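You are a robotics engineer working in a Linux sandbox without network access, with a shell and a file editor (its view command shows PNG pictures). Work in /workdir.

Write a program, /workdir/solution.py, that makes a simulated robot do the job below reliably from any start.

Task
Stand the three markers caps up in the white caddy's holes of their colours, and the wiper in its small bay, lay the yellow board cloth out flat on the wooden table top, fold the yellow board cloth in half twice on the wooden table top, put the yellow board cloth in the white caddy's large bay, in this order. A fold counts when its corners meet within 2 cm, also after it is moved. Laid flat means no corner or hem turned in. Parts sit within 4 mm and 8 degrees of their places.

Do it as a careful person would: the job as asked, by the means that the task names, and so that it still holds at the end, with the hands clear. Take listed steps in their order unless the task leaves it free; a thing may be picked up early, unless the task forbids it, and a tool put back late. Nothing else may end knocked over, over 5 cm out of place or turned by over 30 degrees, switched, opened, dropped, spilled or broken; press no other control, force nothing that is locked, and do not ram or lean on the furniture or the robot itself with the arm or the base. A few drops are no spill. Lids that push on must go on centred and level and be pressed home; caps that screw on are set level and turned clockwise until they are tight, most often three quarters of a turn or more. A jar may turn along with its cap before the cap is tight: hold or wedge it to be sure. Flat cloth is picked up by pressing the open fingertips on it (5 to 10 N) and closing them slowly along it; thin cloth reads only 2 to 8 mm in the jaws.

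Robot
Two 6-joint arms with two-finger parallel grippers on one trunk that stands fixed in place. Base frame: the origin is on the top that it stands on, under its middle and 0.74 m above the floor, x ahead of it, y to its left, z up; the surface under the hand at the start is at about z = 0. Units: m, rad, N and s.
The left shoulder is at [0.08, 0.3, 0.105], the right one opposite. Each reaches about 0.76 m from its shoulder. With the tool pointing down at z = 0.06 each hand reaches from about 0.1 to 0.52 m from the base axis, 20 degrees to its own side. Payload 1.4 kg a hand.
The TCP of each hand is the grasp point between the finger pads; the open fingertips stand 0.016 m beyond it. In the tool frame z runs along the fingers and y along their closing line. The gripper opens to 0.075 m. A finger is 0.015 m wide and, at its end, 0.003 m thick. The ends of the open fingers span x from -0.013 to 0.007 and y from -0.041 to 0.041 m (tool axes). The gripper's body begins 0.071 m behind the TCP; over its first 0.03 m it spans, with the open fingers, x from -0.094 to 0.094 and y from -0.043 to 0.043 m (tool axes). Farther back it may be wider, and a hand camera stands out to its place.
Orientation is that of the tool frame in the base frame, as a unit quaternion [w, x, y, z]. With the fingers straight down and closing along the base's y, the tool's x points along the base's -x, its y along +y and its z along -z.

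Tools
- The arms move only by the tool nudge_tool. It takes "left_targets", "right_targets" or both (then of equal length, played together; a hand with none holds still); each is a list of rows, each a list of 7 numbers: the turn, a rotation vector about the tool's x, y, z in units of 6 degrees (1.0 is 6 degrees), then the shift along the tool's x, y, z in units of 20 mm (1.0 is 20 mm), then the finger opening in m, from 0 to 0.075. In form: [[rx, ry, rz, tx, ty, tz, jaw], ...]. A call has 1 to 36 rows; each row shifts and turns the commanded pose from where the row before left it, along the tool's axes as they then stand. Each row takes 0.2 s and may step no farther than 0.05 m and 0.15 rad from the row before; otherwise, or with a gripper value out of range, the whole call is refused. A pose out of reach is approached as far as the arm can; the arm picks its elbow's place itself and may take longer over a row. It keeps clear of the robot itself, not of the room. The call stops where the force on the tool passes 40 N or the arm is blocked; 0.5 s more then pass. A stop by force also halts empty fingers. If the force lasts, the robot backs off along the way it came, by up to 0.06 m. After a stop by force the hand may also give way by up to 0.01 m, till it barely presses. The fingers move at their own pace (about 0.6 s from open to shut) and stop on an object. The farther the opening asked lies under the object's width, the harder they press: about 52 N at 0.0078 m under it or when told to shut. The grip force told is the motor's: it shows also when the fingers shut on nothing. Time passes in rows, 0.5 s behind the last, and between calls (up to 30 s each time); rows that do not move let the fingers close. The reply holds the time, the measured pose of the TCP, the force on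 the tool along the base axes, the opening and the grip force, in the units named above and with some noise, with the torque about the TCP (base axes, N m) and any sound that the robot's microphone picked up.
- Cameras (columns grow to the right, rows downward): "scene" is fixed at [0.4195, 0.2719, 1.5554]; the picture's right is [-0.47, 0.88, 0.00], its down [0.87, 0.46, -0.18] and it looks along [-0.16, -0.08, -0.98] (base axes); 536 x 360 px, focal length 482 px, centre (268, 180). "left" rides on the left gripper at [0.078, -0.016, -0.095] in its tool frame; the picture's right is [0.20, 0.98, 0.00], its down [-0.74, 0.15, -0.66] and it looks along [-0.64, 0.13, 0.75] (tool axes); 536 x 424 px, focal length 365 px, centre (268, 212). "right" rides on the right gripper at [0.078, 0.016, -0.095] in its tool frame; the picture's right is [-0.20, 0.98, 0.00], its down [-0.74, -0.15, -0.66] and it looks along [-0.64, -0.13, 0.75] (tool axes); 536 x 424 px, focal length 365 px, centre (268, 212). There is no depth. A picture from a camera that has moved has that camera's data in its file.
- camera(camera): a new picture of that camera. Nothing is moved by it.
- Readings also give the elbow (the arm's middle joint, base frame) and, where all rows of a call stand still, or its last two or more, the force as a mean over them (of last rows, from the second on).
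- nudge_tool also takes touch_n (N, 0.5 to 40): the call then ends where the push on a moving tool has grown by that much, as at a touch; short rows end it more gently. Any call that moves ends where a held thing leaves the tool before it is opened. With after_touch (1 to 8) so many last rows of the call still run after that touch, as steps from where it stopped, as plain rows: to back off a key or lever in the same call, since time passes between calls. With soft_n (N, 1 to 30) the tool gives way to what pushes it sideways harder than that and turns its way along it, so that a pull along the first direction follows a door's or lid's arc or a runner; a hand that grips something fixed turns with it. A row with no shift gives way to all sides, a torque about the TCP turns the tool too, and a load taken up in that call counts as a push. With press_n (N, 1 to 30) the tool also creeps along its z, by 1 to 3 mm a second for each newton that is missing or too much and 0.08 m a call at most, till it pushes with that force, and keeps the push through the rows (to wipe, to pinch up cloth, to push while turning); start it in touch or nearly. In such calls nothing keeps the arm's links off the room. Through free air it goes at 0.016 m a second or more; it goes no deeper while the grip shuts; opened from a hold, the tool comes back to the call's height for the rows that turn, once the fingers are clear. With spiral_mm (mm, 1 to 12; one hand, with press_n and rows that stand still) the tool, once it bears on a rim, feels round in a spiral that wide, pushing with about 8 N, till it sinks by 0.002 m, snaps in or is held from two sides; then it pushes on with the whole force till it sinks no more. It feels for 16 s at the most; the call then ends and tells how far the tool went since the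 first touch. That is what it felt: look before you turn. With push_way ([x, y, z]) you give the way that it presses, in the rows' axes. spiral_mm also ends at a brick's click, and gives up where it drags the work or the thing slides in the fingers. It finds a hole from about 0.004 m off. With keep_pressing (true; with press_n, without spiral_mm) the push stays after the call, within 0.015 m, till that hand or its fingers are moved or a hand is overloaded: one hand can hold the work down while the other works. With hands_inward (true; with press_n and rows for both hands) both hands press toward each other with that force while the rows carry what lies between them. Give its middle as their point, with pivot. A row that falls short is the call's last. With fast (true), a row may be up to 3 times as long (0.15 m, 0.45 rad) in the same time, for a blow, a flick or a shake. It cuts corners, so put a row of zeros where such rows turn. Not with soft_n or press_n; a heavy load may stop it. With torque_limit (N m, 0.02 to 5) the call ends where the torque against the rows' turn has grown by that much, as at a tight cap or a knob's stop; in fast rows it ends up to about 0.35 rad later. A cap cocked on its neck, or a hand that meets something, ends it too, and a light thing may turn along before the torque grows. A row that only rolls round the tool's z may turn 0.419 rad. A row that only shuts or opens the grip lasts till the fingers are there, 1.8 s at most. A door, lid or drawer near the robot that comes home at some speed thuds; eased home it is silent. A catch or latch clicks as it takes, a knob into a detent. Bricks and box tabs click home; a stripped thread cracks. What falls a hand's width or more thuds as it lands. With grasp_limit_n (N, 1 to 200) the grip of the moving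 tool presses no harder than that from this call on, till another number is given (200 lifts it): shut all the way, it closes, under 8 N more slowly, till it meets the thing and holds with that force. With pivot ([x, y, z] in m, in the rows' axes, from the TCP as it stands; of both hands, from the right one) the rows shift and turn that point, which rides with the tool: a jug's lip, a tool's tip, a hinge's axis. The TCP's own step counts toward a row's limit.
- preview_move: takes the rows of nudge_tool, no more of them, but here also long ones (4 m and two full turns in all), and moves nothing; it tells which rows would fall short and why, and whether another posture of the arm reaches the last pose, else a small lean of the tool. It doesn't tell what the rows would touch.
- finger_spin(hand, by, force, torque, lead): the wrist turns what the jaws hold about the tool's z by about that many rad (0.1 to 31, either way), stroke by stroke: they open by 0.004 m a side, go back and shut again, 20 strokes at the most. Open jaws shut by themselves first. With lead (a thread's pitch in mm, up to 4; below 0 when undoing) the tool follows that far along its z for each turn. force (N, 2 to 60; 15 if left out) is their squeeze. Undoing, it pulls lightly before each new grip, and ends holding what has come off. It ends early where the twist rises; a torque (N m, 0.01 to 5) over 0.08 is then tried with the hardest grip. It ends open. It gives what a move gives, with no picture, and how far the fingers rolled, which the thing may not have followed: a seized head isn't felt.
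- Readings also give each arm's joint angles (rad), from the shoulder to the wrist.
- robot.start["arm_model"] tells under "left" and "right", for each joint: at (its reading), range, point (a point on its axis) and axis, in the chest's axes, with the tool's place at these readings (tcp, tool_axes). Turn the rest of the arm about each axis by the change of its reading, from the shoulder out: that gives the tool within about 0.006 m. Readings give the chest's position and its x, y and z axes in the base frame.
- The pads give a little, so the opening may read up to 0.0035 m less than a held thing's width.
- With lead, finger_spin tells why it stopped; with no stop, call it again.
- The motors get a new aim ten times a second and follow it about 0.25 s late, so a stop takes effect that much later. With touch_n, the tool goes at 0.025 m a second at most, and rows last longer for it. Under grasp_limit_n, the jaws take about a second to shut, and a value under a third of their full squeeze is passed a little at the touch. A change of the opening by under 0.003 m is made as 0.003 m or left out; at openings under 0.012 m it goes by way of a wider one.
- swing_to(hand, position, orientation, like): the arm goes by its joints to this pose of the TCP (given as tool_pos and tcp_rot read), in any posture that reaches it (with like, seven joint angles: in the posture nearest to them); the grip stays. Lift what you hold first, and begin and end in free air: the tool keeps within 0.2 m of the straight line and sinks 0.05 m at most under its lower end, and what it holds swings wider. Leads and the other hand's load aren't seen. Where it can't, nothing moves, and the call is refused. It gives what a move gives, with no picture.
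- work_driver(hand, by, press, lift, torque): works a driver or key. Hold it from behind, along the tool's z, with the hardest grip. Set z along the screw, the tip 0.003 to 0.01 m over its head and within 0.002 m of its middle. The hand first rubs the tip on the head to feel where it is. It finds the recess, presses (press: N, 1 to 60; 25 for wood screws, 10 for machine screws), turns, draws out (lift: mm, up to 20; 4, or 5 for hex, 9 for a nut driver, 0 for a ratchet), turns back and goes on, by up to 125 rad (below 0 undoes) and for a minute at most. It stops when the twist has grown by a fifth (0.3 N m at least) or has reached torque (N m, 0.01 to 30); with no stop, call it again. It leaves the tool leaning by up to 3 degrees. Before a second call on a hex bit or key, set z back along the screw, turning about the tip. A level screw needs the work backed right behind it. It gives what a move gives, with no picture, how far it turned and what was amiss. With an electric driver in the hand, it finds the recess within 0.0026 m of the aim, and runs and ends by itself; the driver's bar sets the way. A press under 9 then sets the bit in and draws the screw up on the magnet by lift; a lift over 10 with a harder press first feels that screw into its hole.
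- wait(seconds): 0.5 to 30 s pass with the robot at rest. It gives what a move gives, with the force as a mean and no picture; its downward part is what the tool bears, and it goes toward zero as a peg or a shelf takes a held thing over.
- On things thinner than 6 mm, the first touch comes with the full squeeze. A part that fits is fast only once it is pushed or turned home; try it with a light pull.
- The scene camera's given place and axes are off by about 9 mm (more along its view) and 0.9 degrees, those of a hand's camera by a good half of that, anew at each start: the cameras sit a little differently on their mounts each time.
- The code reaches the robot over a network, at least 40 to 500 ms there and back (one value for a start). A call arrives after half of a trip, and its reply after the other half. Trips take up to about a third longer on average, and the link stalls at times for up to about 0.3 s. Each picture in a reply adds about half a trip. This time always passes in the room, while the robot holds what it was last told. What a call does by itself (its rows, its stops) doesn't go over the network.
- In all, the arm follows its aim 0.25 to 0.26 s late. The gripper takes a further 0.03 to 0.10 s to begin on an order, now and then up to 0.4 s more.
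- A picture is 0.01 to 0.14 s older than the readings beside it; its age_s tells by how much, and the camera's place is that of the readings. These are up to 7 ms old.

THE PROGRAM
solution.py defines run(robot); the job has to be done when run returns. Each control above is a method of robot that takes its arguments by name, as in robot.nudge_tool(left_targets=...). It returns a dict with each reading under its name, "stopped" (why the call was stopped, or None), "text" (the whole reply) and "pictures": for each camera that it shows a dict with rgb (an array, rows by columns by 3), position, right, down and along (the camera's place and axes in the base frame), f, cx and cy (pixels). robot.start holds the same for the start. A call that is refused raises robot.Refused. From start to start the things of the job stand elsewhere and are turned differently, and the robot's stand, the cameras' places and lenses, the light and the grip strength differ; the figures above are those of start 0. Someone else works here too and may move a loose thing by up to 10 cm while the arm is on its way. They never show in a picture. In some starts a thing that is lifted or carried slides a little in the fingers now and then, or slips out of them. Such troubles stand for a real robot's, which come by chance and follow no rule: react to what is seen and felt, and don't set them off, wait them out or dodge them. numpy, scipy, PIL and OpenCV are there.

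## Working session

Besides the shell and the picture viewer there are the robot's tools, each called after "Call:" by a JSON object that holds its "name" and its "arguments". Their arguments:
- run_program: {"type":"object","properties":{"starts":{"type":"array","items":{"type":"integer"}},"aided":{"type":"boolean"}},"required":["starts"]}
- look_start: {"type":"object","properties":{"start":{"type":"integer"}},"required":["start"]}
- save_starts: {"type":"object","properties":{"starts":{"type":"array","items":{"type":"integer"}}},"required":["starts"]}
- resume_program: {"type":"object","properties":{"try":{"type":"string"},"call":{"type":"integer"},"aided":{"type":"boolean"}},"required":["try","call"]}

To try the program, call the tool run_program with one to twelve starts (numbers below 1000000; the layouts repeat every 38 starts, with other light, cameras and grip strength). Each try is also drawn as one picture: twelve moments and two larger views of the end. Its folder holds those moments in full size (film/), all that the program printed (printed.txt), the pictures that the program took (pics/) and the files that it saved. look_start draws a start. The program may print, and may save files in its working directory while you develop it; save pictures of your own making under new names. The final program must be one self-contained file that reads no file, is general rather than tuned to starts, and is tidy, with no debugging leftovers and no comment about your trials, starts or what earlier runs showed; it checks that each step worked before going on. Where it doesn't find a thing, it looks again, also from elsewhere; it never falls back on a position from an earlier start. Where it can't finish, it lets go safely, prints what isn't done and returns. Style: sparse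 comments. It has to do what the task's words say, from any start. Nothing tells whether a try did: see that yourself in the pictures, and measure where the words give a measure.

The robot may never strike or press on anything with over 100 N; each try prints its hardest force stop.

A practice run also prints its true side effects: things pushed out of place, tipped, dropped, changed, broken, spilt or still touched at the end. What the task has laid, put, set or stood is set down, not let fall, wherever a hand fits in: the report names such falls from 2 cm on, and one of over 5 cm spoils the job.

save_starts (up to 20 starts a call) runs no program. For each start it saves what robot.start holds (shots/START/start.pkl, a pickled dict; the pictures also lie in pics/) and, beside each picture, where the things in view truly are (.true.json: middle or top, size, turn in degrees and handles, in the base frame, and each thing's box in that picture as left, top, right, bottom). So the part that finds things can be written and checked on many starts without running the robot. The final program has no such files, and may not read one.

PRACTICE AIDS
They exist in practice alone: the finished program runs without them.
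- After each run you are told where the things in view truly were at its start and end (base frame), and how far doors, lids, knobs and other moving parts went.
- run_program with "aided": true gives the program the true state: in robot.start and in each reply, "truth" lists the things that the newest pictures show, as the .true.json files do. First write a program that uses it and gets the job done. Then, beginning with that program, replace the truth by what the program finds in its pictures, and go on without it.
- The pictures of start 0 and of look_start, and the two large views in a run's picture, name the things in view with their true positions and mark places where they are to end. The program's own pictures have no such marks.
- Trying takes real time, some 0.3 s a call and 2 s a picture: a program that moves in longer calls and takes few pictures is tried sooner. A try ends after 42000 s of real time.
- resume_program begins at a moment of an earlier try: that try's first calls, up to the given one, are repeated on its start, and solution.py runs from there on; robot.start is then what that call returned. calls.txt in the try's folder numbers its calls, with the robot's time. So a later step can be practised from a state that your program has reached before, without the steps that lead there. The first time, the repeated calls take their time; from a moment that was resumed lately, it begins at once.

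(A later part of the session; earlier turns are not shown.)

```bash
cd /workdir; cat dev/src/j_cloth.py dev/src/k_main.py
```

```text
AHEAD, LEFT = heading(0), heading(np.pi / 2)
HEM_INSET, HEM_LEAN, OVERHANG = 0.045, rad(17), 0.022
PASSES = 24


def square_at(middle, depth=CLOTH_SIDE, width=CLOTH_SIDE):
    return [middle + AHEAD * x * depth / 2 + LEFT * y * width / 2 for x, y in ((-1, 1), (-1, -1), (1, -1), (1, 1))]


class Cloth:
    """Spreads, folds and stows the cloth."""

    def __init__(self, bench):
        self.bench, self.body, self.hands = bench, bench.body, Hands(bench)
        self.left, self.right = bench.left, bench.right
        self.spot, self.table_edge, self.setbacks, self.shares = None, None, 0, []
        self.sides = cycle(rad([0, -50, 40]))

    def find_spot(self):
        """Picks the free place, before both arms and at the table's far edge, where the cloth is to lie."""
        views = self.hands.look_at({self.left: np.array([0.42, 0.2, 0]), self.right: np.array([0.3, -0.06, 0])})
        bare, ranges = top_view(views, ["wood", "yellow"], 0.0)
        blocked = cv2.morphologyEx(np.uint8((bare < 0.5) & (ranges < 2)), cv2.MORPH_OPEN, np.ones((5, 5), np.uint8)) > 0
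        beyond = np.where(blocked & (TABLE.x > 0.35), TABLE.x, 0.5).min(1)
        self.table_edge = float(np.median(beyond[np.abs(TABLE.y[:, 0] - 0.15) < 0.1]))
        x = self.table_edge - 0.017 - CLOTH_SIDE / 2
        clutter = TABLE.y[blocked & (np.abs(TABLE.x - x) < CLOTH_SIDE / 2) & (TABLE.y < 0.02)]
        self.spot = np.array([x, max(0.1, clutter.max(initial=-1) + 0.012 + CLOTH_SIDE / 2), 0])

    def lay(self, span, turning, aside=0.0, draw=0.025):
        """Lets the cloth hang from both hands and draws it over the table's edge onto its spot; from higher up, it comes nearer."""
        hands, left, right, (x, y, _) = self.hands, self.left, self.right, self.spot + aside * LEFT
        start, line = (tips_of(left) + tips_of(right)) / 2, bearing(tips_of(left) - tips_of(right))
        yaws = {arm: yaw_of(arm) + (np.pi / 2 - line) * (arm in turning) for arm in (left, right)}
        out, near = self.table_edge + 0.055, x - CLOTH_SIDE / 2 + 0.018
        span = max(span, 0.175)
        lean = HEM_LEAN + 3.5 * max(0.205 - span, 0)

        def abreast(*middles):
            return {arm: [(middle + sign * LEFT * span / 2, yaws[arm], toward(-sign * LEFT, lean)) for middle in middles]
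                    for arm, sign in ((left, 1), (right, -1))}

        halfway = heading((line + np.pi / 2) / 2) * span / 2
        lifts = {arm: [(at_height(start + sign * halfway, 0.16), yaw_of(arm), toward(-sign * unit(halfway), lean))]
                 for arm, sign in ((left, 1), (right, -1))}
        hands.carry({arm: lifts[arm] + route for arm, route in abreast((0.42, y, 0.34), (out, y, 0.34)).items()}, 0.2)
        hands.carry(abreast((out, y, 0.17), (near + max(0.055 - draw, 0), y, draw), (near, y, 0.012)), 0.2)
        hands.let_go([left, right], 0.034, -0.008 * AHEAD)

    def first_hold(self, outline, way):
        """A grasp on the outline, toward this way but within easy reach and away from the markers."""
        points = outline.points
        reach = np.linalg.norm(points - self.left.base, axis=1)
        flaws = [0.17 - reach, reach - 0.42, points[:, 0] - self.table_edge + 0.03]
        flaws += [0.17 - np.linalg.norm(points[:, :2] - post[:2], axis=1) for post in self.body.posts]
        best = int(np.argmax(points @ way))
        steps = np.abs(wrap(np.arange(len(points)) - best - 40 * (outline.share > 0.45), len(points)))
        index = int(np.argmin(steps * TABLE.step + 10 * np.maximum(flaws, 0).sum(0)))
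        return Grasp(points[index], outline.inward(index), 0.028, tilt=rad(3.5))

    def unfurl(self, outline):
        """Hung from any point, the cloth ends in a corner; hung from both of them, in a corner next to that one."""
        hands, left, right, (x, y, _) = self.hands, self.left, self.right, self.spot
        self.body.park(right)
        hands.scoop({left: self.first_hold(outline, heading(next(self.sides)))})
        top = self.spot + [0.025, 0, 0.6]
        hands.carry({left: [(at_height(tips_of(left), 0.25), yaw_of(left), UPRIGHT), (top, bearing(top - left.base), UPRIGHT)]}, 0.22)
        hands.catch(right, tips_of(left))
        reach, out = heading(rad(80)) * min(distance(tips_of(left), tips_of(right)) - 0.03, 0.3) / 2, self.table_edge + 0.07
        for middles in ([(x + 0.1, y + 0.07, 0.34), (out, y + 0.06, 0.32)], [(out, y + 0.06, 0.16), (x - 0.11, y + 0.08, 0.03)]):
            hands.carry({left: [(middle + reach, 0.0, UPRIGHT) for middle in middles],
                         right: [(middle - reach, rad(80), toward(heading(1.2), rad(25))) for middle in middles]}, 0.2)
        hands.let_go([left])
        third = hands.find_tip(left, np.cross(unit(reach), UP), np.array([x + 0.08, y + 0.04, 0]))
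        hem = max(third.edges, key=lambda edge: edge @ (tips_of(right) - third.tip))
        hands.scoop({left: Grasp(third.tip + 0.04 * hem, unit(third.inward - hem * (third.inward @ hem)))})
        self.lay(min(distance(tips_of(left), tips_of(right)) + 0.01, CLOTH_SIDE - 0.07), [left], 0.015, 0.09)

    def hem_grasps(self, quad, side, *how):
        """Both hands on the near or the far hem, away from its corners so that these stay flat."""
        return {arm: Grasp(quad.on_side(side, sign * HEM_INSET), quad.inward[side], *how, yaw=bearing(sign * quad.along[side]), lean=HEM_LEAN)
                for arm, sign in ((self.left, 1 - side), (self.right, side - 1))}

    def spread(self, outline, quad):
        """Lays the cloth anew from its better hem or, if it is bunched or that doesn't help, from scratch."""
        flaws = {side: abs(quad.lengths[side] - CLOTH_SIDE) + quad.dents[side] + 0.01 * (side == 0) for side in (0, 2)}
        side = sorted(flaws, key=flaws.get)[self.setbacks // 2 % 2]
        needed = min(self.shares[-1] + 0.03, 0.9) if self.shares else 0.52
        if quad.share > needed and flaws[side] < 0.07 and self.setbacks < 4 and len(self.shares) < 5:
            self.hands.scoop(self.hem_grasps(quad, side))
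            self.lay(max(distance(tips_of(self.left), tips_of(self.right)), min(quad.lengths[side], CLOTH_SIDE) - 2 * HEM_INSET),
                     [self.left, self.right])
            self.shares.append(quad.share)
        else:
            self.shares = []
            self.unfurl(outline)

    def fold_over(self, quad, side, grasps, z):
        """Lays this side on the opposite one. The hem comes to lie beyond the fingertips, which stop short by that."""
        hands, way, along = self.hands, unit(quad.inward[side] - quad.inward[side - 2]), quad.along[side]
        before = hands.scoop(grasps, z)
        insets = {arm: min((grasp.point - quad.corners[[side, side - 3]]) @ along, key=abs) for arm, grasp in grasps.items()}
        ends = {arm: quad.on_side(side - 2, -inset) - way * OVERHANG for arm, inset in insets.items()}
        yaws = {arm: yaw_of(arm) for arm in grasps}

        def swing(*places):
            hands.carry({arm: [(grasp.point + (ends[arm] - grasp.point) * share + height * UP, yaws[arm],
                                toward(along * np.sign(insets[arm]), grasp.lean)) for share, height in places]
                         for arm, grasp in grasps.items()}, 0.13)

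        swing((0.12, 0.04), (0.25, 0.072))
        lifted = Outline([hands.look()], z)
        for arm, inset in insets.items():
            old, new = (outline.apex(way - along * np.sign(inset)) for outline in (before, lifted))
            ends[arm] += new - old if old is not None and new is not None and distance(old, new) < 0.05 else -0.012 * way
        swing((0.5, 0.1))
        if len(grasps) == 1 and Outline([hands.look()], z).cover(quad, side, 0.055) > 0.15:
            swing((0.27, 0.07), (0.1, 0.03), (0.06, 0.011))
            hands.let_go(list(grasps), aside=-0.012 * way)
            raise Setback("a layer was left behind")
        swing((0.72, 0.078))
        swing((0.95, 0.033), (1.0, 0.011))
        swing((1.0, 0.011))
        hands.let_go(list(grasps), aside=0.012 * way)

    def fold_once(self, quad):
        """Lays the near half on the far half."""
        self.shares = []
        self.fold_over(quad, 0, self.hem_grasps(quad, 0, 0.016, 0.007), 0.002)

    def fold_again(self, strip):
        """Lays the left half on the right half."""
        self.body.park(self.right)
        self.fold_over(strip, 3, {self.left: Grasp(strip.on_side(3, 0.058), strip.inward[3], 0.023, tilt=rad(4.7))}, 0.004)

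    def stow(self, packet):
        """Draws the folded cloth by its spine over the rim and into the bay."""
        hands, arm = self.hands, self.left
        self.bench.caddy_in(self.bench.look_over(arm, apply(self.bench.caddy, LARGE_BAY), back=0.13))
        bay, across = apply(self.bench.caddy, LARGE_BAY * [1, 1, 0]), self.bench.caddy[:3, 1]
        hands.scoop({arm: Grasp(packet.on_side(3, packet.lengths[3] / 2), packet.inward[3], 0.025, 0.011, rad(9))}, 0.008, 0.01)
        way = across * np.sign(across[1])
        yaw = yaw_of(arm) + wrap(bearing(way) - bearing(-packet.inward[3]))
        first = (tips_of(arm) + 0.03 * UP - 0.02 * packet.inward[3], yaw_of(arm), UPRIGHT)
        hands.carry({arm: [first] + [(bay + way * s + z * UP, yaw, UPRIGHT) for s, z in ((-0.25, 0.04), (-0.13, 0.06), (-0.03, 0.06))]})
        hands.carry({arm: [(bay + way * s + z * UP, yaw, UPRIGHT) for s, z in ((0.03, 0.04), (0.05, 0.018))]}, 0.08)
        hands.let_go([arm], 0.03)
        return bay

    def is_stowed(self, outline):
        inside = apply(inverse(self.bench.caddy), outline.points) - LARGE_BAY
        return outline.share > 0.18 and np.abs(inside[:, :2]).max() < BAY_HALF + 0.008

    def set_down(self):
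        """Draws whatever is still held onto the table and takes the hands off it."""
        arms = [self.left, self.right]
        high = [arm for arm in arms if holds_cloth(arm) and tips_of(arm)[2] > 0.07]
        with suppress(Setback):
            if len(high) == 1:
                self.body.park(self.right if self.left in high else self.left)
        with suppress(Setback):
            if high:
                middle = np.mean([tips_of(arm) for arm in high], 0)
                places = {arm: self.spot + 0.8 * at_height(tips_of(arm) - middle, 0) for arm in high}
                self.hands.carry({arm: [(at_height(place, middle[2]), yaw_of(arm), UPRIGHT),
                                        ([max(place[0] - 0.1, 0.21), place[1], 0.04], yaw_of(arm), UPRIGHT)] for arm, place in places.items()})
        with suppress(Setback):
            self.hands.let_go(arms)

    def put_away(self, looks=(), folds=0):
        """Measures the cloth, takes the step that its shape calls for, and so on till it lies folded in the bay."""
        half = CLOTH_SIDE / 2
        if self.spot is None:
            self.find_spot()
        for _ in range(PASSES):
            try:
                outline = self.hands.measure(looks, (0.002, 0.004, 0.008)[folds], -0.1 if folds else 0.08)
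                quad = outline.quad(AHEAD)
                looks = square_at(self.spot - 0.03 * AHEAD, 0.23, 0.26)
                if folds == 2 and self.is_stowed(outline):
                    return
                if folds == 2 and quad.measures(half, half, 0.03, 0.025) and self.setbacks < 4:
                    looks = [self.stow(quad)]
                elif folds and quad.measures(half, CLOTH_SIDE, 0.025, 0.025) and self.setbacks < 4:
                    self.fold_again(quad)
                    folds, looks = 2, [quad.corners[2] - 0.07 * AHEAD + 0.04 * LEFT]
                elif self.is_flat(quad) and self.is_handy(quad):
                    self.fold_once(quad)
                    folds, looks = 1, list(quad.corners[2:] - 0.08 * AHEAD)
                else:
                    folds = 0
                    self.spread(outline, quad)
                self.setbacks = 0
            except Setback:
                self.setbacks += 1
                self.set_down()
        raise Failed("the cloth could not be folded and put away")

    def is_flat(self, quad):
        return quad.measures(CLOTH_SIDE, CLOTH_SIDE, 0.02, 0.016) and quad.share > 0.92 and quad.blunts.max() < 0.012

    def is_handy(self, quad):
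        xs = quad.corners[:, 0]
        return np.abs(quad.corners - square_at(self.spot)).max() < 0.055 and xs.min() > 0.172 and xs.max() < self.table_edge + 0.005


def run(robot):
    bench = Bench(robot)
    parts, cloth = Parts(bench), Cloth(bench)
    steps = {"standing the markers in their holes": lambda: [parts.stand_marker(colour) for colour in bench.hole_colours[::-1]],
             "putting the wiper in its bay": parts.stow_wiper,
             "spreading, folding and stowing the cloth": cloth.put_away}
    try:
        bench.survey()
        for name in list(steps):
            steps[name]()
            del steps[name]
    except (Failed, robot.Refused) as error:
        print(f"Stopped: {error}. Not done: {'; '.join(steps)}.")
        with suppress(Failed, robot.Refused):
            parts.put_back()
            cloth.set_down()
    with suppress(Failed, robot.Refused):
        bench.body.park(bench.left, bench.right)
```

```bash
cd /workdir; cat dev/src/h_outline.py dev/src/f_bench.py; cat dev/exp_s4.py
```

```text
CLOTH_SIDE = 0.295
TABLE = Plan((-0.05, 0.65), (-0.3, 0.9), 0.002)


def top_view(views, colours, z):
    """How like the colours each cell of the table is, and how far off the nearest camera that saw it was."""
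    total, weights = 0, 1e-9
    for view in views:
        eye = view.camera.position
        weight = (TABLE.draw(view, view.clear, z) > 0.99) / ((TABLE.x - eye[0]) ** 2 + (TABLE.y - eye[1]) ** 2 + eye[2] ** 2) ** 4
        total = total + weight * TABLE.draw(view, np.max([view.likeness(colour) for colour in colours], 0), z)
        weights = weights + weight
    return total / weights, np.float32(weights ** -0.125)


class Corner:
    """A corner of the cloth's outline: its tip, the ways along its edges and into it, and where these edges would meet."""

    def __init__(self, tip, lines):
        self.tip, self.edges, self.apex = tip, [way for _, way in lines], crossing(lines)[0]
        self.inward = unit(sum(self.edges))
        self.is_square = abs(self.edges[0] @ self.edges[1]) < 0.35


class Outline:
    """The cloth's outline on the table, pieced together from views."""

    def __init__(self, views, z=0.002):
        yellow, ranges = top_view(views, ["yellow"], z)
        self.mask = cv2.morphologyEx(np.uint8(yellow > 0.5), cv2.MORPH_OPEN, np.ones((3, 3), np.uint8))
        contours = cv2.findContours(cv2.morphologyEx(self.mask, cv2.MORPH_CLOSE, np.ones((7, 7), np.uint8)),
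                                    cv2.RETR_EXTERNAL, cv2.CHAIN_APPROX_NONE)[0]
        cells = max(contours, key=cv2.contourArea)[:, 0] if contours else np.zeros((1, 2), np.int32)
        self.share = cv2.contourArea(cells) * (TABLE.step / CLOTH_SIDE) ** 2
        self.found = self.share > 0.015
        cells = ndimage.gaussian_filter1d(cells.astype(float), 1.0, axis=0, mode="wrap")
        closed = np.r_[cells, cells[:1]]
        lengths = np.r_[0, np.cumsum(np.linalg.norm(np.diff(closed, axis=0), axis=1))]
        cells = np.stack([np.interp(np.arange(0, lengths[-1] + 1e-6, 1.0), lengths, column) for column in closed.T], 1)
        self.points = np.c_[TABLE.to_table(cells), np.zeros(len(cells))]
        self.ranges = sample(cv2.dilate(ranges, np.ones((5, 5), np.uint8)), cells, 10.0)
        self.seen = self.ranges < 2

    def stretch(self, index, steps):
        return (index + steps) % len(self.points)

    def inward(self, index):
        behind, ahead = self.points[self.stretch(index, np.array([-12, 12]))]
        return unit(np.cross(ahead - behind, UP))

    def corner(self, index, steps=range(3, 20)):
        lines = []
        for sign in (-1, 1):
            points = self.points[self.stretch(index, sign * np.array(steps))]
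            way = np.linalg.svd(points - points.mean(0), full_matrices=False)[2][0]
            lines.append((points.mean(0), way * np.sign(way @ (points[-1] - points[0]))))
        return Corner(self.points[index], lines)

    def tip(self, way):
        """The corner that reaches farthest this way, or None if it is not in sight."""
        index = int(np.argmax(self.points @ way))
        return self.corner(index) if self.found and self.seen[self.stretch(index, np.arange(-4, 5))].all() else None

    def apex(self, way):
        """The exact place of the square corner that reaches farthest this way, or None."""
        index = int(np.argmax(self.points @ way))
        corner = self.corner(index, range(5, 28))
        return corner.apex if self.found and corner.is_square and self.seen[self.stretch(index, np.arange(-28, 29))].all() else None

    def edge(self, near, inward, radius=0.03):
        """Where the outline crosses the line that runs inward through this point, or None."""
        offsets = self.points[self.seen] - at_height(near, 0)
        along = offsets[(np.abs(offsets @ np.cross(UP, inward)) < 0.012) & (np.abs(offsets @ inward) < radius)] @ inward
        return at_height(near, 0) + inward * np.median(along) if self.found and len(along) > 2 else None

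    def cover(self, quad, side, width):
        """How much of the band along this side of the quad is covered."""
        ends = quad.corners[[side, side - 3]]
        band = np.zeros_like(self.mask)
        cv2.fillPoly(band, [np.int32(TABLE.to_cells(np.r_[ends, ends[::-1] + width * quad.inward[side]]))], 1)
        return np.sum(band * self.mask) / band.sum()

    def quad(self, ahead):
        """The four outermost corners, for sides that run about along and across this way."""
        angle = rad(cv2.minAreaRect(np.float32(self.points[:, :2] * 1000))[2])
        ahead = heading(bearing(ahead) + wrap(angle - bearing(ahead), np.pi / 2))
        return Quad(self, [int(np.argmax(self.points @ (x * ahead + y * np.cross(UP, ahead))))
                           for x, y in ((-1, 1), (-1, -1), (1, -1), (1, 1))])


def cloth_middle(view):
    outline = Outline([view])
    return outline.points.mean(0) if outline.share > 0.06 else None


class Quad:
    """Corners: near left, near right, far right, far left. Side k runs from corner k to the next one."""

    def __init__(self, outline, indices):
        self.share, self.corners = outline.share, outline.points[indices]
        self.middle = self.corners.mean(0)
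        self.blunts = np.array([distance(outline.corner(index, range(12, 36)).apex, outline.points[index]) for index in indices])
        sides = np.roll(self.corners, -1, 0) - self.corners
        self.lengths = np.linalg.norm(sides, axis=1)
        self.along = sides / (self.lengths[:, None] + 1e-9)
        self.inward = np.cross(UP, self.along)
        self.ahead = unit(self.inward[0] - self.inward[2])
        self.skews = np.abs(np.arcsin((self.along * np.roll(self.along, 1, 0)).sum(1).clip(-1, 1)))
        depths = np.abs(((outline.points[:, None] - self.corners) * self.inward).sum(2))
        self.dents = np.array([depths[depths.argmin(1) == k, k].max(initial=0) for k in range(4)])

    def on_side(self, k, inset):
        """The point of side k that is this far from its first corner or, below zero, from its second one."""
        return self.corners[(k + (inset < 0)) % 4] + self.along[k] * inset

    def measures(self, depth, width, slack, dent):
        """Whether it is a rectangle of this size."""
        return (np.abs(self.lengths - [width, depth, width, depth]).max() < slack and self.dents.max() < dent
                and self.skews.max() < rad(10))


# Joint readings from which each hand's camera sees the caddy; the first joint counts from the caddy's bearing.
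CADDY_POSTURES = {
    "left": [[0.73, -0.28, 2.33, 0.67, 2.73, -1.47], [0.47, 0.12, 1.74, 1.36, 2.15, -0.2], [-0.19, 0.3, 1.36, 1.33, 1.48, -1.36],
             [-0.17, 0.5, 1.17, 1.39, 1.71, 0.68], [-0.88, 0.28, 1.67, 1.16, 0.63, 0.23], [-0.83, -0.28, 1.95, 0.83, 1.03, 1.76]],
    "right": [[-0.06, 0.61, 0.97, 0.6, 2.06, -1.83], [-0.27, 0.55, 1.16, 0.51, 1.42, -1.84], [-0.25, 0.5, 1.45, -0.07, 1.54, -1.91],
              [-0.34, 0.85, 1.15, -0.04, 0.47, 1.53]]}


class Bench:
    """Finds the things on the table."""

    def __init__(self, robot):
        self.body = Body(robot)
        self.left, self.right = self.body.left, self.body.right
        self.casts, self.views = {}, []
        self.caddy, self.hole_colours = None, None

    def look(self, arm=None):
        name = "scene" if arm is None else arm.side
        picture = self.body.call("camera", camera=name)["pictures"][name]
        if name not in self.casts:
            self.casts[name] = colour_cast([View(picture, arm)])
        view = View(picture, arm, self.casts[name])
        self.views = [view] + self.views[:9]
        return view

    def look_over(self, arm, point, yaw=None, back=0.04):
        yaw = bearing(point - arm.base) if yaw is None else yaw
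        out = at_height(point, 0) - back * heading(yaw) - arm.base
        place = arm.base + unit(out) * max(np.linalg.norm(out), 0.13) + 0.125 * UP
        self.body.travel({arm: arm.within_reach(pointing(place, yaw))})
        return self.look(arm)

    def search(self, name, spot, colours):
        """What spot finds in the newest views or in new ones of the whole table. Patches of its colours are looked at first."""
        arm, views, visited = self.left, list(self.views), [UP]
        places = [arm.base + reach * heading(rad(angle))
                  for reach, angles in ((0.3, (-15, 20, 55, -50, 85)), (0.18, (70, 10, -50)), (0.4, (-55, -25, 5, 35, 65))) for angle in angles]
        for _ in range(24):
            for view in views:
                found = spot(view)
                if found is not None:
                    return found
            clues = [blob.centre for view in views for colour in colours for blob in view.blobs(colour, 0.012, 2.5e-4, 6e-3)]
            places = [clue for clue in clues if 0.12 < distance(clue, arm.base) < 0.5 and clue[1] > 0 and not self.is_placed(clue)] + places
            places = [place for place in places if min(distance(place, other) for other in visited) > 0.035]
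            if not places:
                break
            visited.append(places[0])
            arm.jaw = JAW_OPEN
            views = [self.look_over(arm, places[0], back=0.075), self.look()]
        raise Failed(f"the {name} was not found")

    def is_placed(self, point):
        return self.caddy is not None and on_holes(self.caddy, point)

    def survey(self):
        """Finds the caddy and calibrates both arms on it."""
        for _ in range(3):
            self.body.park(self.right)
            self.views = []
            first = self.look_over(self.left, self.left.base + 0.3 * heading(rad(-35)))
            self.look()
            rough, self.hole_colours = self.search("caddy", rough_caddy, ["green"])
            calibration = Calibration([self.left, self.right], rough)
            views = self.circle_caddy(calibration, first)
            views += self.circle_caddy(calibration, self.look_over(self.right, self.right.base + 0.42 * heading(rad(65))))
            self.body.park(self.right)
            calibration.solve()
            calibration.sightings, calibration.rings = [], []
            for view in views:
                calibration.add_edges(view)
            if np.sum(calibration.solve() < 2.5) >= len(views) - 1:
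                self.caddy = calibration.caddy
                return
        raise Failed("the caddy could not be measured")

    def circle_caddy(self, calibration, first):
        arm, views = first.arm, []
        calibration.add_fingers(first)
        calibration.solve()
        for posture in CADDY_POSTURES[arm.side]:
            self.body.travel({arm: posture + np.eye(6)[0] * bearing(calibration.caddy[:3, 3] - arm.base) * arm.axes[0, 2]})
            views.append(self.look(arm))
            calibration.add_fingers(views[-1])
            calibration.add_rings(views[-1], self.hole_colours)
            calibration.solve()
            calibration.add_edges(views[-1], search=len(views) < 3)
        return views

    def caddy_in(self, view):
        """The caddy's pose as this view sees it, or None."""
        view = view.without("orange").without("yellow")
        fit = fit_caddy(view, self.caddy, spread=CALIBRATED)
        if fit.share < 0.55:
            guess = caddy_at_rings(view, self.caddy, self.hole_colours)
            others = [fit_caddy(view, guess, spread=CALIBRATED), fit_caddy(view, guess, search=True)]
            fit = max(zip([fit] + others, (0.05, 0.05, -0.1)), key=lambda pair: pair[0].share + pair[1])[0]
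        if fit.share < 0.42 or fit.count < 30:
            return None
        if distance(fit.pose[:3, 3], self.caddy[:3, 3]) > 0.008:
            self.caddy = flat_frame(*fit.pose[:2, 3], bearing(fit.pose[:3, 0]))
        return fit.pose
import random, os
random.seed(os.urandom(8))
c = random.choice
PRESSED = {}
_grip = Body.grip
def grip(self, jaws, rows=1, **o):
    r = _grip(self, jaws, rows, **o)
    if 'press_n' in o and min(jaws.values()) > 0: PRESSED.update({a: (a.pose, a.width) for a in jaws})
    return r
Body.grip = grip
_pinch = Hands.pinch
def pinch(self, grasps, poses, follow):
    edges = {a: g.point for a, g in grasps.items()}
    if KIND[0] == 'fold_again': follow = c([0, 0.012])
    _pinch(self, grasps, poses, follow)
    for a, g in grasps.items():
        P, w = PRESSED[a]; y = P[:3, 1] * np.sign(P[:3, 1] @ g.inward); tips = apply(P, FINGER_END)
        log('SCOOP', dict(kind=KIND[0], arm=a.side[0], n=COUNT['call'], depth=mm(g.jaw - g.gap), gap=mm(g.gap), tilt=round(float(np.degrees(g.tilt)), 1), follow=follow,
            io=round(float(g.inward @ unit(g.point - a.base)), 2), lean=int(np.degrees(np.arcsin(abs(P[2, 0])))), true_tilt=round(float(np.degrees(np.arcsin(y[2]))), 1),
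            true_gap=round(float((edges[a] - tips) @ g.inward + w / 2) * 1000, 1), z=round(float(tips[2]) * 1000, 1), w=round(a.width * 1000, 1), held=bool(holds_cloth(a))))
Hands.pinch = pinch
KIND = ['job']; LAST = [None]
for _n in ('unfurl', 'spread', 'fold_once', 'fold_again', 'stow', 'set_down'):
    spy(Cloth, _n, lambda s, *a, _n=_n: (KIND.__setitem__(0, _n), LAST.__setitem__(0, None)), lambda s, r, *a, _n=_n: LAST.__setitem__(0, _n))
def corners(bench):
    t = [t for t in bench.body.truth or [] if 'cloth' in t['name']]
    return np.array(t[0]['own_corners']) if t else None
def after_carry(s, r, routes, *a):
    if KIND[0] in ('fold_once', 'fold_again', 'stow') and all(map(holds_cloth, routes)):
        log('  SWING', KIND[0], [(a.side[0], s.bench.look(a).n, mm(tips_of(a)), mm(list(routes[a][-1][0]))) for a in routes]); S(s.bench, 'swing')
spy(Hands, 'carry', None, after_carry)
def closeups(cloth, points, tag):
    hands, body = cloth.hands, cloth.body
    for p in points:
        for arm in ([cloth.left, cloth.right] if p[1] < 0.08 else [cloth.left]):
            try:
                pose = arm.true_pose(hands.viewpoint(arm, p)); eye = (pose @ arm.mount)[:3, 3]; arm.jaw = JAW_OPEN
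                body.travel({arm: shifted(pose, (p - eye) * 0.07 / eye[2])}); log('  CLOSEUP', tag, arm.side[0], hands.look(arm).n); T(cloth.bench, 'closeup')
            except Setback as e: log('  closeup', e)
    body.park(cloth.right)
def drag(cloth, top, bottom, middle, z):
    arm, body = cloth.left, cloth.body; step = at_height(bottom - top, 0); inward = np.sign(middle - top) * [1, 1, 0]
    how = dict(deep=c([0.003, 0.007, 0.011]), inset=c([0.025, 0.04]), jaw=c([0.004, 0.02])); start = at_height(top + inward * how['inset'], z)
    arm.jaw = how['jaw']; yaw = bearing(start - arm.base)
    pose = arm.within_reach(with_tips_at(start + 0.03 * UP, pointing(UP, yaw)[:3, :3])); axes = pose[:3, :3]
    body.travel({arm: with_tips_at(start + 0.03 * UP, axes)})
    body.go(arm, with_tips_at(start + 0.005 * UP, axes), speed=0.06); p0 = tips_of(arm)
    body.go(arm, with_tips_at(start - how['deep'] * UP, axes), speed=0.04); p1 = tips_of(arm)
    body.play({arm: [shifted(arm.read_pose, step * k - (how['deep'] + p1[2] - z) * UP * 0) for k in (0.25, 0.5, 0.75, 1, 1)]}); p2 = tips_of(arm)
    cloth.hands.look(arm); T(cloth.bench, 'dragging')
    body.play({arm: [shifted(arm.read_pose, k * UP) for k in (0.012, 0.024, 0.04)]})
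    cloth.hands.look(arm); now = corners(cloth.bench)
    log('  DRAG', how, 'step', mm(step), 'tips', mm(p0), mm(p1), mm(p2 - p1)); T(cloth.bench, 'dragged')
_measure = Hands.measure
def measure(self, *a):
    cloth = CLOTH[0]; last, LAST[0], KIND[0] = LAST[0], None, 'job'
    if self.body.reply['clock'] > CAP and last not in ('fold_once', 'fold_again', 'stow') or self.body.reply['clock'] > CAP + 150: raise Failed('time')
    try: extras(self, cloth, last)
    except Exception: log(traceback.format_exc())
    return _measure(self, *a)
def extras(self, cloth, last):
    if last in ('fold_once', 'fold_again', 'stow'):
        S(self.bench, 'RESULT ' + last); C = corners(self.bench)
        if C is not None and last == 'stow': closeups(cloth, [], last)
        if C is not None and last == 'fold_again': closeups(cloth, [at_height(C.mean(0), 0) + [-0.015, 0.015, 0]], last)
        if C is not None and last == 'fold_once':
            order = np.argsort(C[:, 1]); middle = C.mean(0) - 0.07 * AHEAD; pairs = [order[:2], order[2:]]
            if np.ptp(C[:, 0]) < 0.06:
                closeups(cloth, [at_height(C[p].mean(0) + 0.015 * np.sign(middle - C[p[0]]), 0) for p in pairs], last)
                for p in pairs:
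                    C = corners(self.bench); top, bottom = sorted(C[p], key=lambda q: -NEAR[0][p[int(distance(q, C[p[1]]) == 0)]])
                    if 0.006 < distance(top[:2], bottom[:2]) < 0.045:
                        try: drag(cloth, top, bottom, middle, 0.004)
                        except Setback as e: log('  drag', e)
Hands.measure = measure
NEAR = [None]
spy(Cloth, 'fold_once', lambda s, *a: (S(s.bench, 'FLAT'), NEAR.__setitem__(0, corners(s.bench) is not None and -corners(s.bench)[:, 0])))
CLOTH = []; CAP = 900
spy(Cloth, 'put_away', lambda s, *a: CLOTH.append(s))
run = guarded(run)
```

```bash
cd /workdir; cat dev/src/c_vision.py; cat dev/dbg.py dev/dbgc.py
```

```text
WOOD = np.array([0.17, 0.0, -0.31])
COLOURS = ("red", "green", "blue")
FINGERTIP = np.array([0.0055, 0.0016, 0.0165])
FINGER_FACES = (
    [(0.006, 0, 0.017), (0.006, 0.0035, 0.017), (0.006, 0.0075, -0.01), (0.005, 0.026, -0.047), (0.008, 0.027, -0.085),
     (0.008, 0, -0.085)],
    [(0.006, 0, 0.017), (-0.006, 0, 0.015), (-0.0215, 0, -0.002), (-0.043, 0, -0.038), (-0.045, 0, -0.07),
     (0.008, 0, -0.085)])


def sample(image, pixels, outside=0.0):
    flat = np.ascontiguousarray(pixels, np.float32).reshape(-1, pixels.shape[-2], 2)
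    values = cv2.remap(image, flat, None, cv2.INTER_LINEAR, borderValue=(outside,) * 4)
    return values.reshape(pixels.shape[:-1] + image.shape[2:])


def finger_points(points, width, sign):
    return (np.array(points, float) + [0, width / 2, 0]) * [1, sign, 1]


class View:
    """A picture, the pose that it was taken from, and its colours relative to white."""

    def __init__(self, picture, arm=None, cast=None):
        self.picture, self.arm = picture, arm
        self.grey = cv2.GaussianBlur(picture["rgb"].astype(np.float32), (0, 0), 0.6)
        self.log = np.log(self.grey + 4) - np.float32(0 if cast is None else cast)
        self.clear = np.ones(self.grey.shape[:2], np.float32)
        self.measured = given_pose(picture) if arm is None else None
        if arm is not None:
            self.joints, self.width = arm.joints, arm.width
            self.read_pose = given_pose(picture) @ inverse(arm.given_mount)
            self.mask_fingers()

    def mask_fingers(self):
        fingers = np.zeros(self.clear.shape, np.uint8)
        for sign in (-1, 1):
            for face in FINGER_FACES:
                outline = self.tool_camera.project(finger_points(face, self.width, sign))
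                cv2.fillPoly(fingers, [np.round(outline).astype(np.int32)], 1)
        fingers[int(self.tool_camera.project([0.022, 0.0, -0.071])[1]):] = 1
        self.clear = np.float32(1 - cv2.dilate(fingers, np.ones((7, 7), np.uint8)))

    def hide(self, points, radius):
        """Marks as out of sight what lies behind balls around these points."""
        camera = self.camera
        for point in points:
            depth = (point - camera.position) @ camera.pose[:3, 2]
            if depth > radius + 0.005:
                cv2.circle(self.clear, np.round(camera.project(point)).astype(int).tolist(), int(radius * camera.f / depth), 0, -1)

    def without(self, colour):
        """This view with all that has the colour marked as out of sight."""
        view = copy(self)
        view.clear = self.clear * (cv2.dilate(self.likeness(colour), np.ones((9, 9), np.uint8)) < 0.5)
        return view

    @property
    def tool_camera(self):
        return Camera(self.arm.mount, self.picture)

    @property
    def camera(self):
        if self.measured is not None:
            return Camera(self.measured, self.picture)
        return Camera(self.arm.correction(self.joints) @ self.read_pose @ self.arm.mount, self.picture)

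    def likeness(self, colour):
        """From 0 to 1 for each pixel; 0.5 is the colour's border."""
        a, b = self.log[..., 0] - self.log[..., 1], self.log[..., 2] - self.log[..., 1]
        margin = {
            "red": lambda: np.minimum(a + 0.7 * b, a - b) - 0.3,
            "green": lambda: -a - np.maximum(b, 0) * 1.5 - 0.22,
            "blue": lambda: b - np.maximum(a, 0) - 0.25,
            "orange": lambda: np.minimum(a - 0.37, -b - 0.25),
            "yellow": lambda: -b - 1.2 * np.maximum(np.abs(a - 0.14) - 0.08, 0) - 0.55,
            "yellowish": lambda: np.minimum(2 * a - b - 0.4, -b - 0.2),
            "wood": lambda: 0.17 - np.hypot(a - WOOD[0], b - WOOD[2]),
            "white": lambda: 0.16 - np.hypot(a, b),
        }[colour]()
        return np.float32(np.clip(0.5 + 2.5 * margin, 0, 1))

    def blobs(self, colour, z, smallest, largest):
        """Outlines, on the plane at height z, of the patches of a colour with an area in this range."""
        mask = np.uint8(self.likeness(colour) * self.clear > 0.5)
        mask = cv2.morphologyEx(mask, cv2.MORPH_CLOSE, np.ones((3, 3), np.uint8))
        camera, found = self.camera, []
        for contour in cv2.findContours(mask, cv2.RETR_EXTERNAL, cv2.CHAIN_APPROX_NONE)[0]:
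            if len(contour) >= 6:
                blob = Blob(contour[:, 0], camera, z)
                blob.cut = bool(sample(self.clear, blob.pixels[:, None] + [[2, 0], [-2, 0], [0, 2], [0, -2]]).min() < 0.5)
                if smallest < blob.area < largest:
                    found.append(blob)
        return found


def find_fingertip(brightness, expected):
    """The pixel of the dark finger's tip near the expected one, or None."""
    x, y = np.round(expected).astype(int)
    if y < 50 or not 50 < x < brightness.shape[1] - 50:
        return None
    window = cv2.resize(brightness[y - 50:y + 70, x - 50:x + 50], None, fx=4, fy=4)
    dark, light = np.percentile(window, 3), np.median(window[:60])
    labels = ndimage.label(window < 0.6 * dark + 0.4 * light)[0]
    if light < 1.6 * dark or not labels[-1].any():
        return None
    rows, columns = np.nonzero(labels == np.bincount(labels[-1])[1:].argmax() + 1)
    top = columns[rows < rows.min() + 12]
    if rows.min() < 8 or np.ptp(top) > 56 or np.ptp(columns[rows < rows.min() + 60]) > 110:
        return None
    return np.array([(top.mean() + 0.5) / 4 + x - 50.5, rows.min() / 4 + y - 50.5])


class Blob:
    def __init__(self, pixels, camera, z):
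        self.pixels, self.cut = pixels, False
        self.outline = camera.on_plane(pixels, z)
        moments = cv2.moments(np.float32(self.outline[:, :2] * 1000))
        total = max(moments["m00"], 1e-6)
        self.area = total * 1e-6
        self.centre = np.array([moments["m10"] / total / 1000, moments["m01"] / total / 1000, z])
        self.axis = 0.5 * np.arctan2(2 * moments["mu11"], moments["mu20"] - moments["mu02"])


class Plan:
    """A grid on the table, for top views."""

    def __init__(self, x_range, y_range, step):
        self.step, self.origin = step, np.array([x_range[0], y_range[0]])
        self.x, self.y = np.meshgrid(np.arange(*x_range, step), np.arange(*y_range, step))

    def draw(self, view, image, z=0.0, outside=0.0):
        return sample(image, view.camera.project(np.stack([self.x, self.y, np.full_like(self.x, z)], -1)), outside)

    def to_table(self, cells):
        return np.asarray(cells, float) * self.step + self.origin

    def to_cells(self, points):
        return (np.asarray(points, float)[..., :2] - self.origin) / self.step


def colour_cast(views):
    """What light and camera add to the log colours, taken from the table's wood."""
    plan = Plan((0.1, 0.45), (-0.1, 0.55), 0.005)
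    logs = np.concatenate([plan.draw(v, np.log(v.grey + 4))[plan.draw(v, v.clear) > 0.99] for v in views])
    chroma = logs - logs[:, 1:2]
    typical = np.median(chroma, 0)
    for _ in range(5):
        typical = np.median(chroma[np.linalg.norm(chroma - typical, axis=1) < 0.15], 0)
    return typical - WOOD


def match_edges(view, image, camera, points, tangents, reach):
    """For each model point in sight, the strongest edge within reach pixels along its normal."""
    pixels = camera.project(points)
    along = camera.project(points + 1e-3 * tangents) - pixels
    along /= np.linalg.norm(along, axis=1, keepdims=True) + 1e-9
    normals = along[:, ::-1] * [-1, 1]
    steps = np.arange(-reach - 1, reach + 1.01, 0.5)
    lines = pixels[:, None] + normals[:, None] * steps[None, :, None]
    profiles = sum(sample(image, lines + k * along[:, None]) for k in (-2, 0, 2)).reshape(*lines.shape[:2], -1) / 3
    slope = np.linalg.norm(profiles[:, 2:] - profiles[:, :-2], axis=2)
    left, middle, right = slope[:, :-2], slope[:, 1:-1], slope[:, 2:]
    steps = steps[2:-2]
    usable = sample(view.clear, lines) > 0.99
    score = middle * np.exp(-0.5 * (steps / reach) ** 2) * (middle >= left) * (middle > right)
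    score *= usable[:, :-4] & usable[:, 4:]
    best = np.arange(len(points)), score.argmax(1)
    offset = steps[best[1]] + 0.25 * (left - right)[best] / np.minimum((left - 2 * middle + right)[best], -1e-6)
    in_sight = usable[:, len(steps) // 2 + 2]
    good = in_sight & (score[best] > 0.035)
    return good, pixels + normals * offset[:, None], normals, int(in_sight.sum())


class Fit:
    """A thing's pose fitted to edges in pictures. spread is how far its six freedoms (turns, then shifts,
    in the axes of pivot) may be from the guess; model(eye) gives the edges that are seen from eye."""

    def __init__(self, sights, model, guess, spread, stages, pivot=None):
        pivot = guess if pivot is None else pivot
        spread, rest = np.array(spread, float), inverse(pivot) @ guess
        state = np.zeros(6)
        self.pose, self.share, self.count, self.covariance = guess, 0.0, 0, np.diag(spread ** 2)
        for colour, reach in stages:
            matches, total = [], 0
            for view, camera in sights:
                points, tangents = model(apply(inverse(self.pose), camera.position))
                image = view.log if colour is None else view.likeness(colour)
                good, pixels, normals, seen = match_edges(view, image, camera, apply(self.pose, points),
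                                                          tangents @ self.pose[:3, :3].T, reach)
                matches.append((camera, points[good], pixels[good], normals[good]))
                total += seen
            if sum(len(m[1]) for m in matches) < 10:
                self.share, self.count = 0.0, 0
                return

            def misses(x):
                pose = pivot @ twist(x * spread) @ rest
                return np.concatenate([((c.project(apply(pose, p)) - u) * n).sum(1) for c, p, u, n in matches])

            scale = reach / 4
            for _ in range(5):
                miss = misses(state)
                weight = 1 / (1 + (miss / scale) ** 2) / (2 * scale) ** 2
                jacobian = np.array([misses(state + 1e-3 * e) - miss for e in np.eye(6)]).T / 1e-3
                normal = jacobian.T * weight @ jacobian + np.eye(6)
                state = state - np.linalg.solve(normal, jacobian.T * weight @ miss + state)
            self.pose = pivot @ twist(state * spread) @ rest
            self.count = int((np.abs(misses(state)) < 0.9).sum())
            self.share = self.count / max(total, 1)
            self.covariance = np.linalg.inv(normal) * np.outer(spread, spread)


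def segments(pairs, spacing):
    points, tangents = [], []
    for a, b in np.array(pairs, float):
        count = max(2, int(distance(a, b) / spacing))
        points.append(a + (b - a) * (np.arange(count)[:, None] + 1) / (count + 1))
        tangents.append(np.tile(unit(b - a), (count, 1)))
    return np.concatenate(points), np.concatenate(tangents)


def arc(centre, radius, first, second, angles):
    cos, sin = np.cos(angles)[:, None], np.sin(angles)[:, None]
    return centre + radius * (cos * first + sin * second), cos * second - sin * first


def joined(parts):
    return tuple(np.concatenate(column) for column in zip(*parts))


import pickle, traceback, time
np.set_printoptions(linewidth=200, suppress=True, precision=4)
LOG = open('log.txt', 'w'); COUNT = dict(call=0, pic=0)
def log(*a): print(*a, file=LOG, flush=True)
_call = Body.call
def call(self, tool, **k):
    r = _call(self, tool, **k); COUNT['call'] += 1
    if tool == 'camera':
        COUNT['pic'] += 1; self.truth = r.get('truth'); log(COUNT['call'], 'camera', k['camera'])
    else:
        arms = [a for a in (self.left, self.right) if a.side + '_targets' in k]
        log(COUNT['call'], 't%.1f' % r['clock'], *[f"{a.side[0]}{len(k[a.side+'_targets'])} {(a.position*1000).round(1)} w{a.width*1000:.1f} g{r[a.side+'_grasp_force']:.0f} f{r[a.side+'_wrist_force'][2]:.0f} roll{np.degrees(a.pose[2,1]):.1f}" for a in arms], {n: v for n, v in k.items() if 'targets' not in n} or '', (r['stopped'] or '')[:70], '|'.join(l for l in r['text'].splitlines() if 'sound' in l or 'short' in l))
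    return r
Body.call = call
_look = Bench.look
VIEWS = []
def look(self, arm=None):
    v = _look(self, arm); v.n = COUNT['call']; v.fits = []
    VIEWS.append(dict(n=v.n, picture=v.picture, side=arm and arm.side, reply={k: x for k, x in self.body.reply.items() if k != 'pictures'}, camera=v.camera.pose, mount=arm and arm.mount, offsets=arm and arm.offsets, truth=self.body.truth, fits=v.fits, cast=self.casts['scene' if arm is None else arm.side]))
    return v
Bench.look = look
QUIET = []
def quiet(f):
    def g(view, *a, **k):
        QUIET.append(1); r = f(view, *a, **k); QUIET.pop()
        if not QUIET: note(view, r)
        return r
    return g
def note(v, f):
    v.fits.append((f.model.__name__, f.camera.pose, f.pose, f.share))
    log('   fit', v.n, f.model.__name__, '%.2f' % f.share, f.count, (f.pose[:3, 3] * 1000).round(1), np.degrees(rotvec(f.pose[:3, :3])).round(1))
fit_caddy, held_marker = quiet(fit_caddy), quiet(held_marker)
_fit = Fit.__init__
def fit_init(self, sights, model, guess, spread, stages, pivot=None):
    _fit(self, sights, model, guess, spread, stages, pivot)
    v, c = sights[0]; self.model, self.camera = model, c
    if model is not ring_edges and hasattr(v, 'fits') and not QUIET:
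        note(v, self)
Fit.__init__ = fit_init
_solve = Calibration.solve
def cal_solve(self):
    m = _solve(self); log('   cal', m.round(1), [np.degrees(a.offsets[:6]).round(1).tolist() for a in self.arms], (self.caddy[:3, 3] * 1000).round(1), len(self.tips)); return m
Calibration.solve = cal_solve
_miss = Body.miss
def miss(self, arm, goal):
    m = _miss(self, arm, goal); log('   miss %.1f dz %.1f' % (m * 1000, (arm.position[2] - goal[2, 3]) * 1000)); return m
Body.miss = miss
def save_state(bench, name='state.pkl'):
    robot, views = bench.body.robot, bench.views
    bench.body.robot = None; bench.views = []
    pickle.dump(dict(call=COUNT['call'], casts=bench.casts, caddy=bench.caddy, colours=bench.hole_colours, posts=bench.body.posts, arms={a.side: vars(a) for a in (bench.left, bench.right)}), open(name, 'wb'))
    bench.body.robot, bench.views = robot, views
def guarded(f):
    def run(robot):
        try: f(robot)
        except Exception: print(traceback.format_exc()[-900:]); log(traceback.format_exc())
        pickle.dump(VIEWS, open('views.pkl', 'wb'))
    return run
def restore(robot, run, name='state.pkl'):
    S = pickle.load(open(f'/workdir/runs/{run}/{name}', 'rb')); now = robot.start
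    first = pickle.load(open(f'/workdir/runs/{run}/start.pkl', 'rb')); pickle.dump(first, open('start.pkl', 'wb'))
    class Old: start = first
    bench = Bench(Old); bench.body.robot = robot
    for a in (bench.left, bench.right): vars(a).update(S['arms'][a.side]); a.offsets = np.r_[a.offsets, 0, 0, 0][:9]
    bench.casts, bench.caddy, bench.hole_colours, bench.body.posts = S['casts'], S['caddy'], S['colours'], S['posts']
    bench.body.call('wait', seconds=0.5); COUNT['call'] = S['call']; COUNT['call'] += 1
    return bench
def restore3(robot):
    bench = restore(robot, '011_start3'); c = pickle.load(open('/workdir/dev/cal3.pkl', 'rb'))
    for a, (o, m) in zip((bench.left, bench.right), c): a.offsets, a.mount = np.r_[o, 0, 0, 0], m
    bench.caddy = c[2]; bench.body.posts = [at_height(p, 0.139) for p in apply(c[2], HOLES)]
    bench.casts['right'] = pickle.load(open('/workdir/runs/013_start3/views.pkl', 'rb'))[0]['cast']
    return bench
def T(bench, tag=''):
    t = [t for t in bench.body.truth or [] if 'cloth' in t['name']]
    log('  TRUTH', tag, t and [(np.array(t[0]['own_corners']) * 1000).astype(int).tolist(), t[0]['lies_open'], t[0]['top_z']])

def S(bench, tag=''):
    v = bench.look(); T(bench, tag); return v
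def desc(c):
    return None if c is None else ((c.tip * 1000).astype(int)[:2], 'in', int(np.degrees(bearing(c.inward))), c.is_square)
def again(robot, run, name='state.pkl'):
    return restore(robot, run, name)
def variant():
    import fcntl
    with open('/workdir/dev/queue.txt', 'r+') as f:
        fcntl.flock(f, fcntl.LOCK_EX); lines = f.read().splitlines(); f.seek(0); f.truncate(); f.write('\n'.join(lines[1:]))
    log('VARIANT', lines[0], time.strftime('%H:%M:%S')); return eval('dict(%s)' % lines[0])
def mm(x): return (np.array(x) * 1000).round().astype(int).tolist()
def spy(cls, name, before=None, after=None):
    f = getattr(cls, name)
    def g(self, *a, **k):
        if before: before(self, *a, **k)
        try: r = f(self, *a, **k)
        except Failed as e:
            if not hasattr(e, 'told'): e.told = 1; log('  !!', name, e)
            raise
        if after: after(self, r, *a, **k)
        return r
    setattr(cls, name, g)
def stage(name):
    def before(self, *a, **k):
        log('==', name, 'call', COUNT['call'], time.strftime('%H:%M:%S'))
        save_state(self.bench, 'state%d.pkl' % COUNT['call'])
        pickle.dump((name, getattr(self, 'spot', 0), getattr(self, 'table_edge', 0), [(type(x).__name__, vars(x)) if hasattr(x, '__dict__') else (None, x) for x in a if name != 'lay']), open('stage%d.pkl' % COUNT['call'], 'wb'))
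    return before
for _n in ('unfurl', 'spread', 'lay', 'fold_once', 'fold_again', 'stow', 'set_down'): spy(Cloth, _n, stage(_n))
spy(Cloth, 'find_spot', None, lambda s, r: log('  spot', mm(s.spot), s.table_edge))
spy(Cloth, 'fold_over')
spy(Outline, 'cover', None, lambda s, r, *a: (T(BENCH[0], 'halfway'), log('  cover %.2f' % r)))
spy(Outline, 'apex', None, lambda s, r, *a: log('  apex', r is not None and (r[:2] * 1000).round(1)))
def told_quad(s, q, *a): log('  quad %.2f' % q.share, mm(q.corners[:, :2]), mm(q.lengths), 'dents', mm(q.dents), 'blunts', mm(q.blunts), np.degrees(q.skews).astype(int))
spy(Outline, 'quad', None, told_quad)
spy(Hands, 'measure', None, lambda s, o, *a: (T(s.bench, 'measured'), log('  share %.2f' % o.share)))
spy(Hands, 'find_tip', None, lambda s, c, *a: (T(s.bench, 'tip'), log('  tip', desc(c))))
spy(Outline, 'edge', None, lambda s, p, near, *a: log('  sight', mm(near), p is not None and mm(p - near)))
_hanging_tip = hanging_tip
def hanging_tip(view, line):
    r = _hanging_tip(view, line); log('  hanging', mm(line), r and (mm(r[0]), mm(r[1]))); return r
spy(Hands, 'close_on', lambda s, arm, tip, best, jam: (T(s.bench, 'hang'), log('  close_on', mm(tip), int(np.degrees(best)))), lambda s, r, arm, *a: log('  closed_on', int(np.degrees(r)), 'lean', int(np.degrees(np.linalg.norm(tilt_of(arm)))), mm(arm.width)))
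spy(Hands, 'hover', None, lambda s, r, *a: T(s.bench, 'hover'))
spy(Hands, 'catch', None, lambda s, r, arm, *a: (s.bench.look(arm), T(s.bench, 'caught')))
spy(Hands, 'pinch', None, lambda s, r, grasps, *a, **k: ([s.bench.look(arm) for arm in grasps], T(s.bench, 'closed'), log('  pressed', [mm(g.point) for g in grasps.values()])) if PEEK else None)
spy(Hands, 'carry', None, lambda s, r, routes, *a: S(s.bench, 'high') if PEEK and max(tips_of(arm)[2] for arm in routes) > 0.25 else None); spy(Cloth, 'fold_again')
PEEK = True
for _n in ('pick_marker', 'move_marker', 'press_home', 'insert_marker', 'pick_wiper', 'seat_wiper', 'put_back'): spy(Parts, _n, stage(_n))
for _n in ('marker_stands', 'wiper_sits'): spy(Parts, _n, None, lambda s, r, *a: log('  check', r))
spy(Bench, 'survey'); spy(Bench, 'search'); spy(Cloth, 'put_away', stage('put_away'))
BENCH = []
_init = Bench.__init__
def bench_init(self, robot):
    _init(self, robot); BENCH[:] = [self]
    if robot.start['clock'] < 0.01: pickle.dump(robot.start, open('start.pkl', 'wb'))
Bench.__init__ = bench_init
def resume(robot, run, call):
    bench = restore(robot, run, 'state%d.pkl' % call); name, spot, edge, a = pickle.load(open(f'/workdir/runs/{run}/stage{call}.pkl', 'rb'))
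    cloth = Cloth(bench); cloth.spot, cloth.table_edge = spot, edge
    def thaw(kind, x):
        if kind is None: return x
        o = object.__new__(globals()[kind]); vars(o).update(x); return o
    return cloth, [thaw(*x) for x in a]
```

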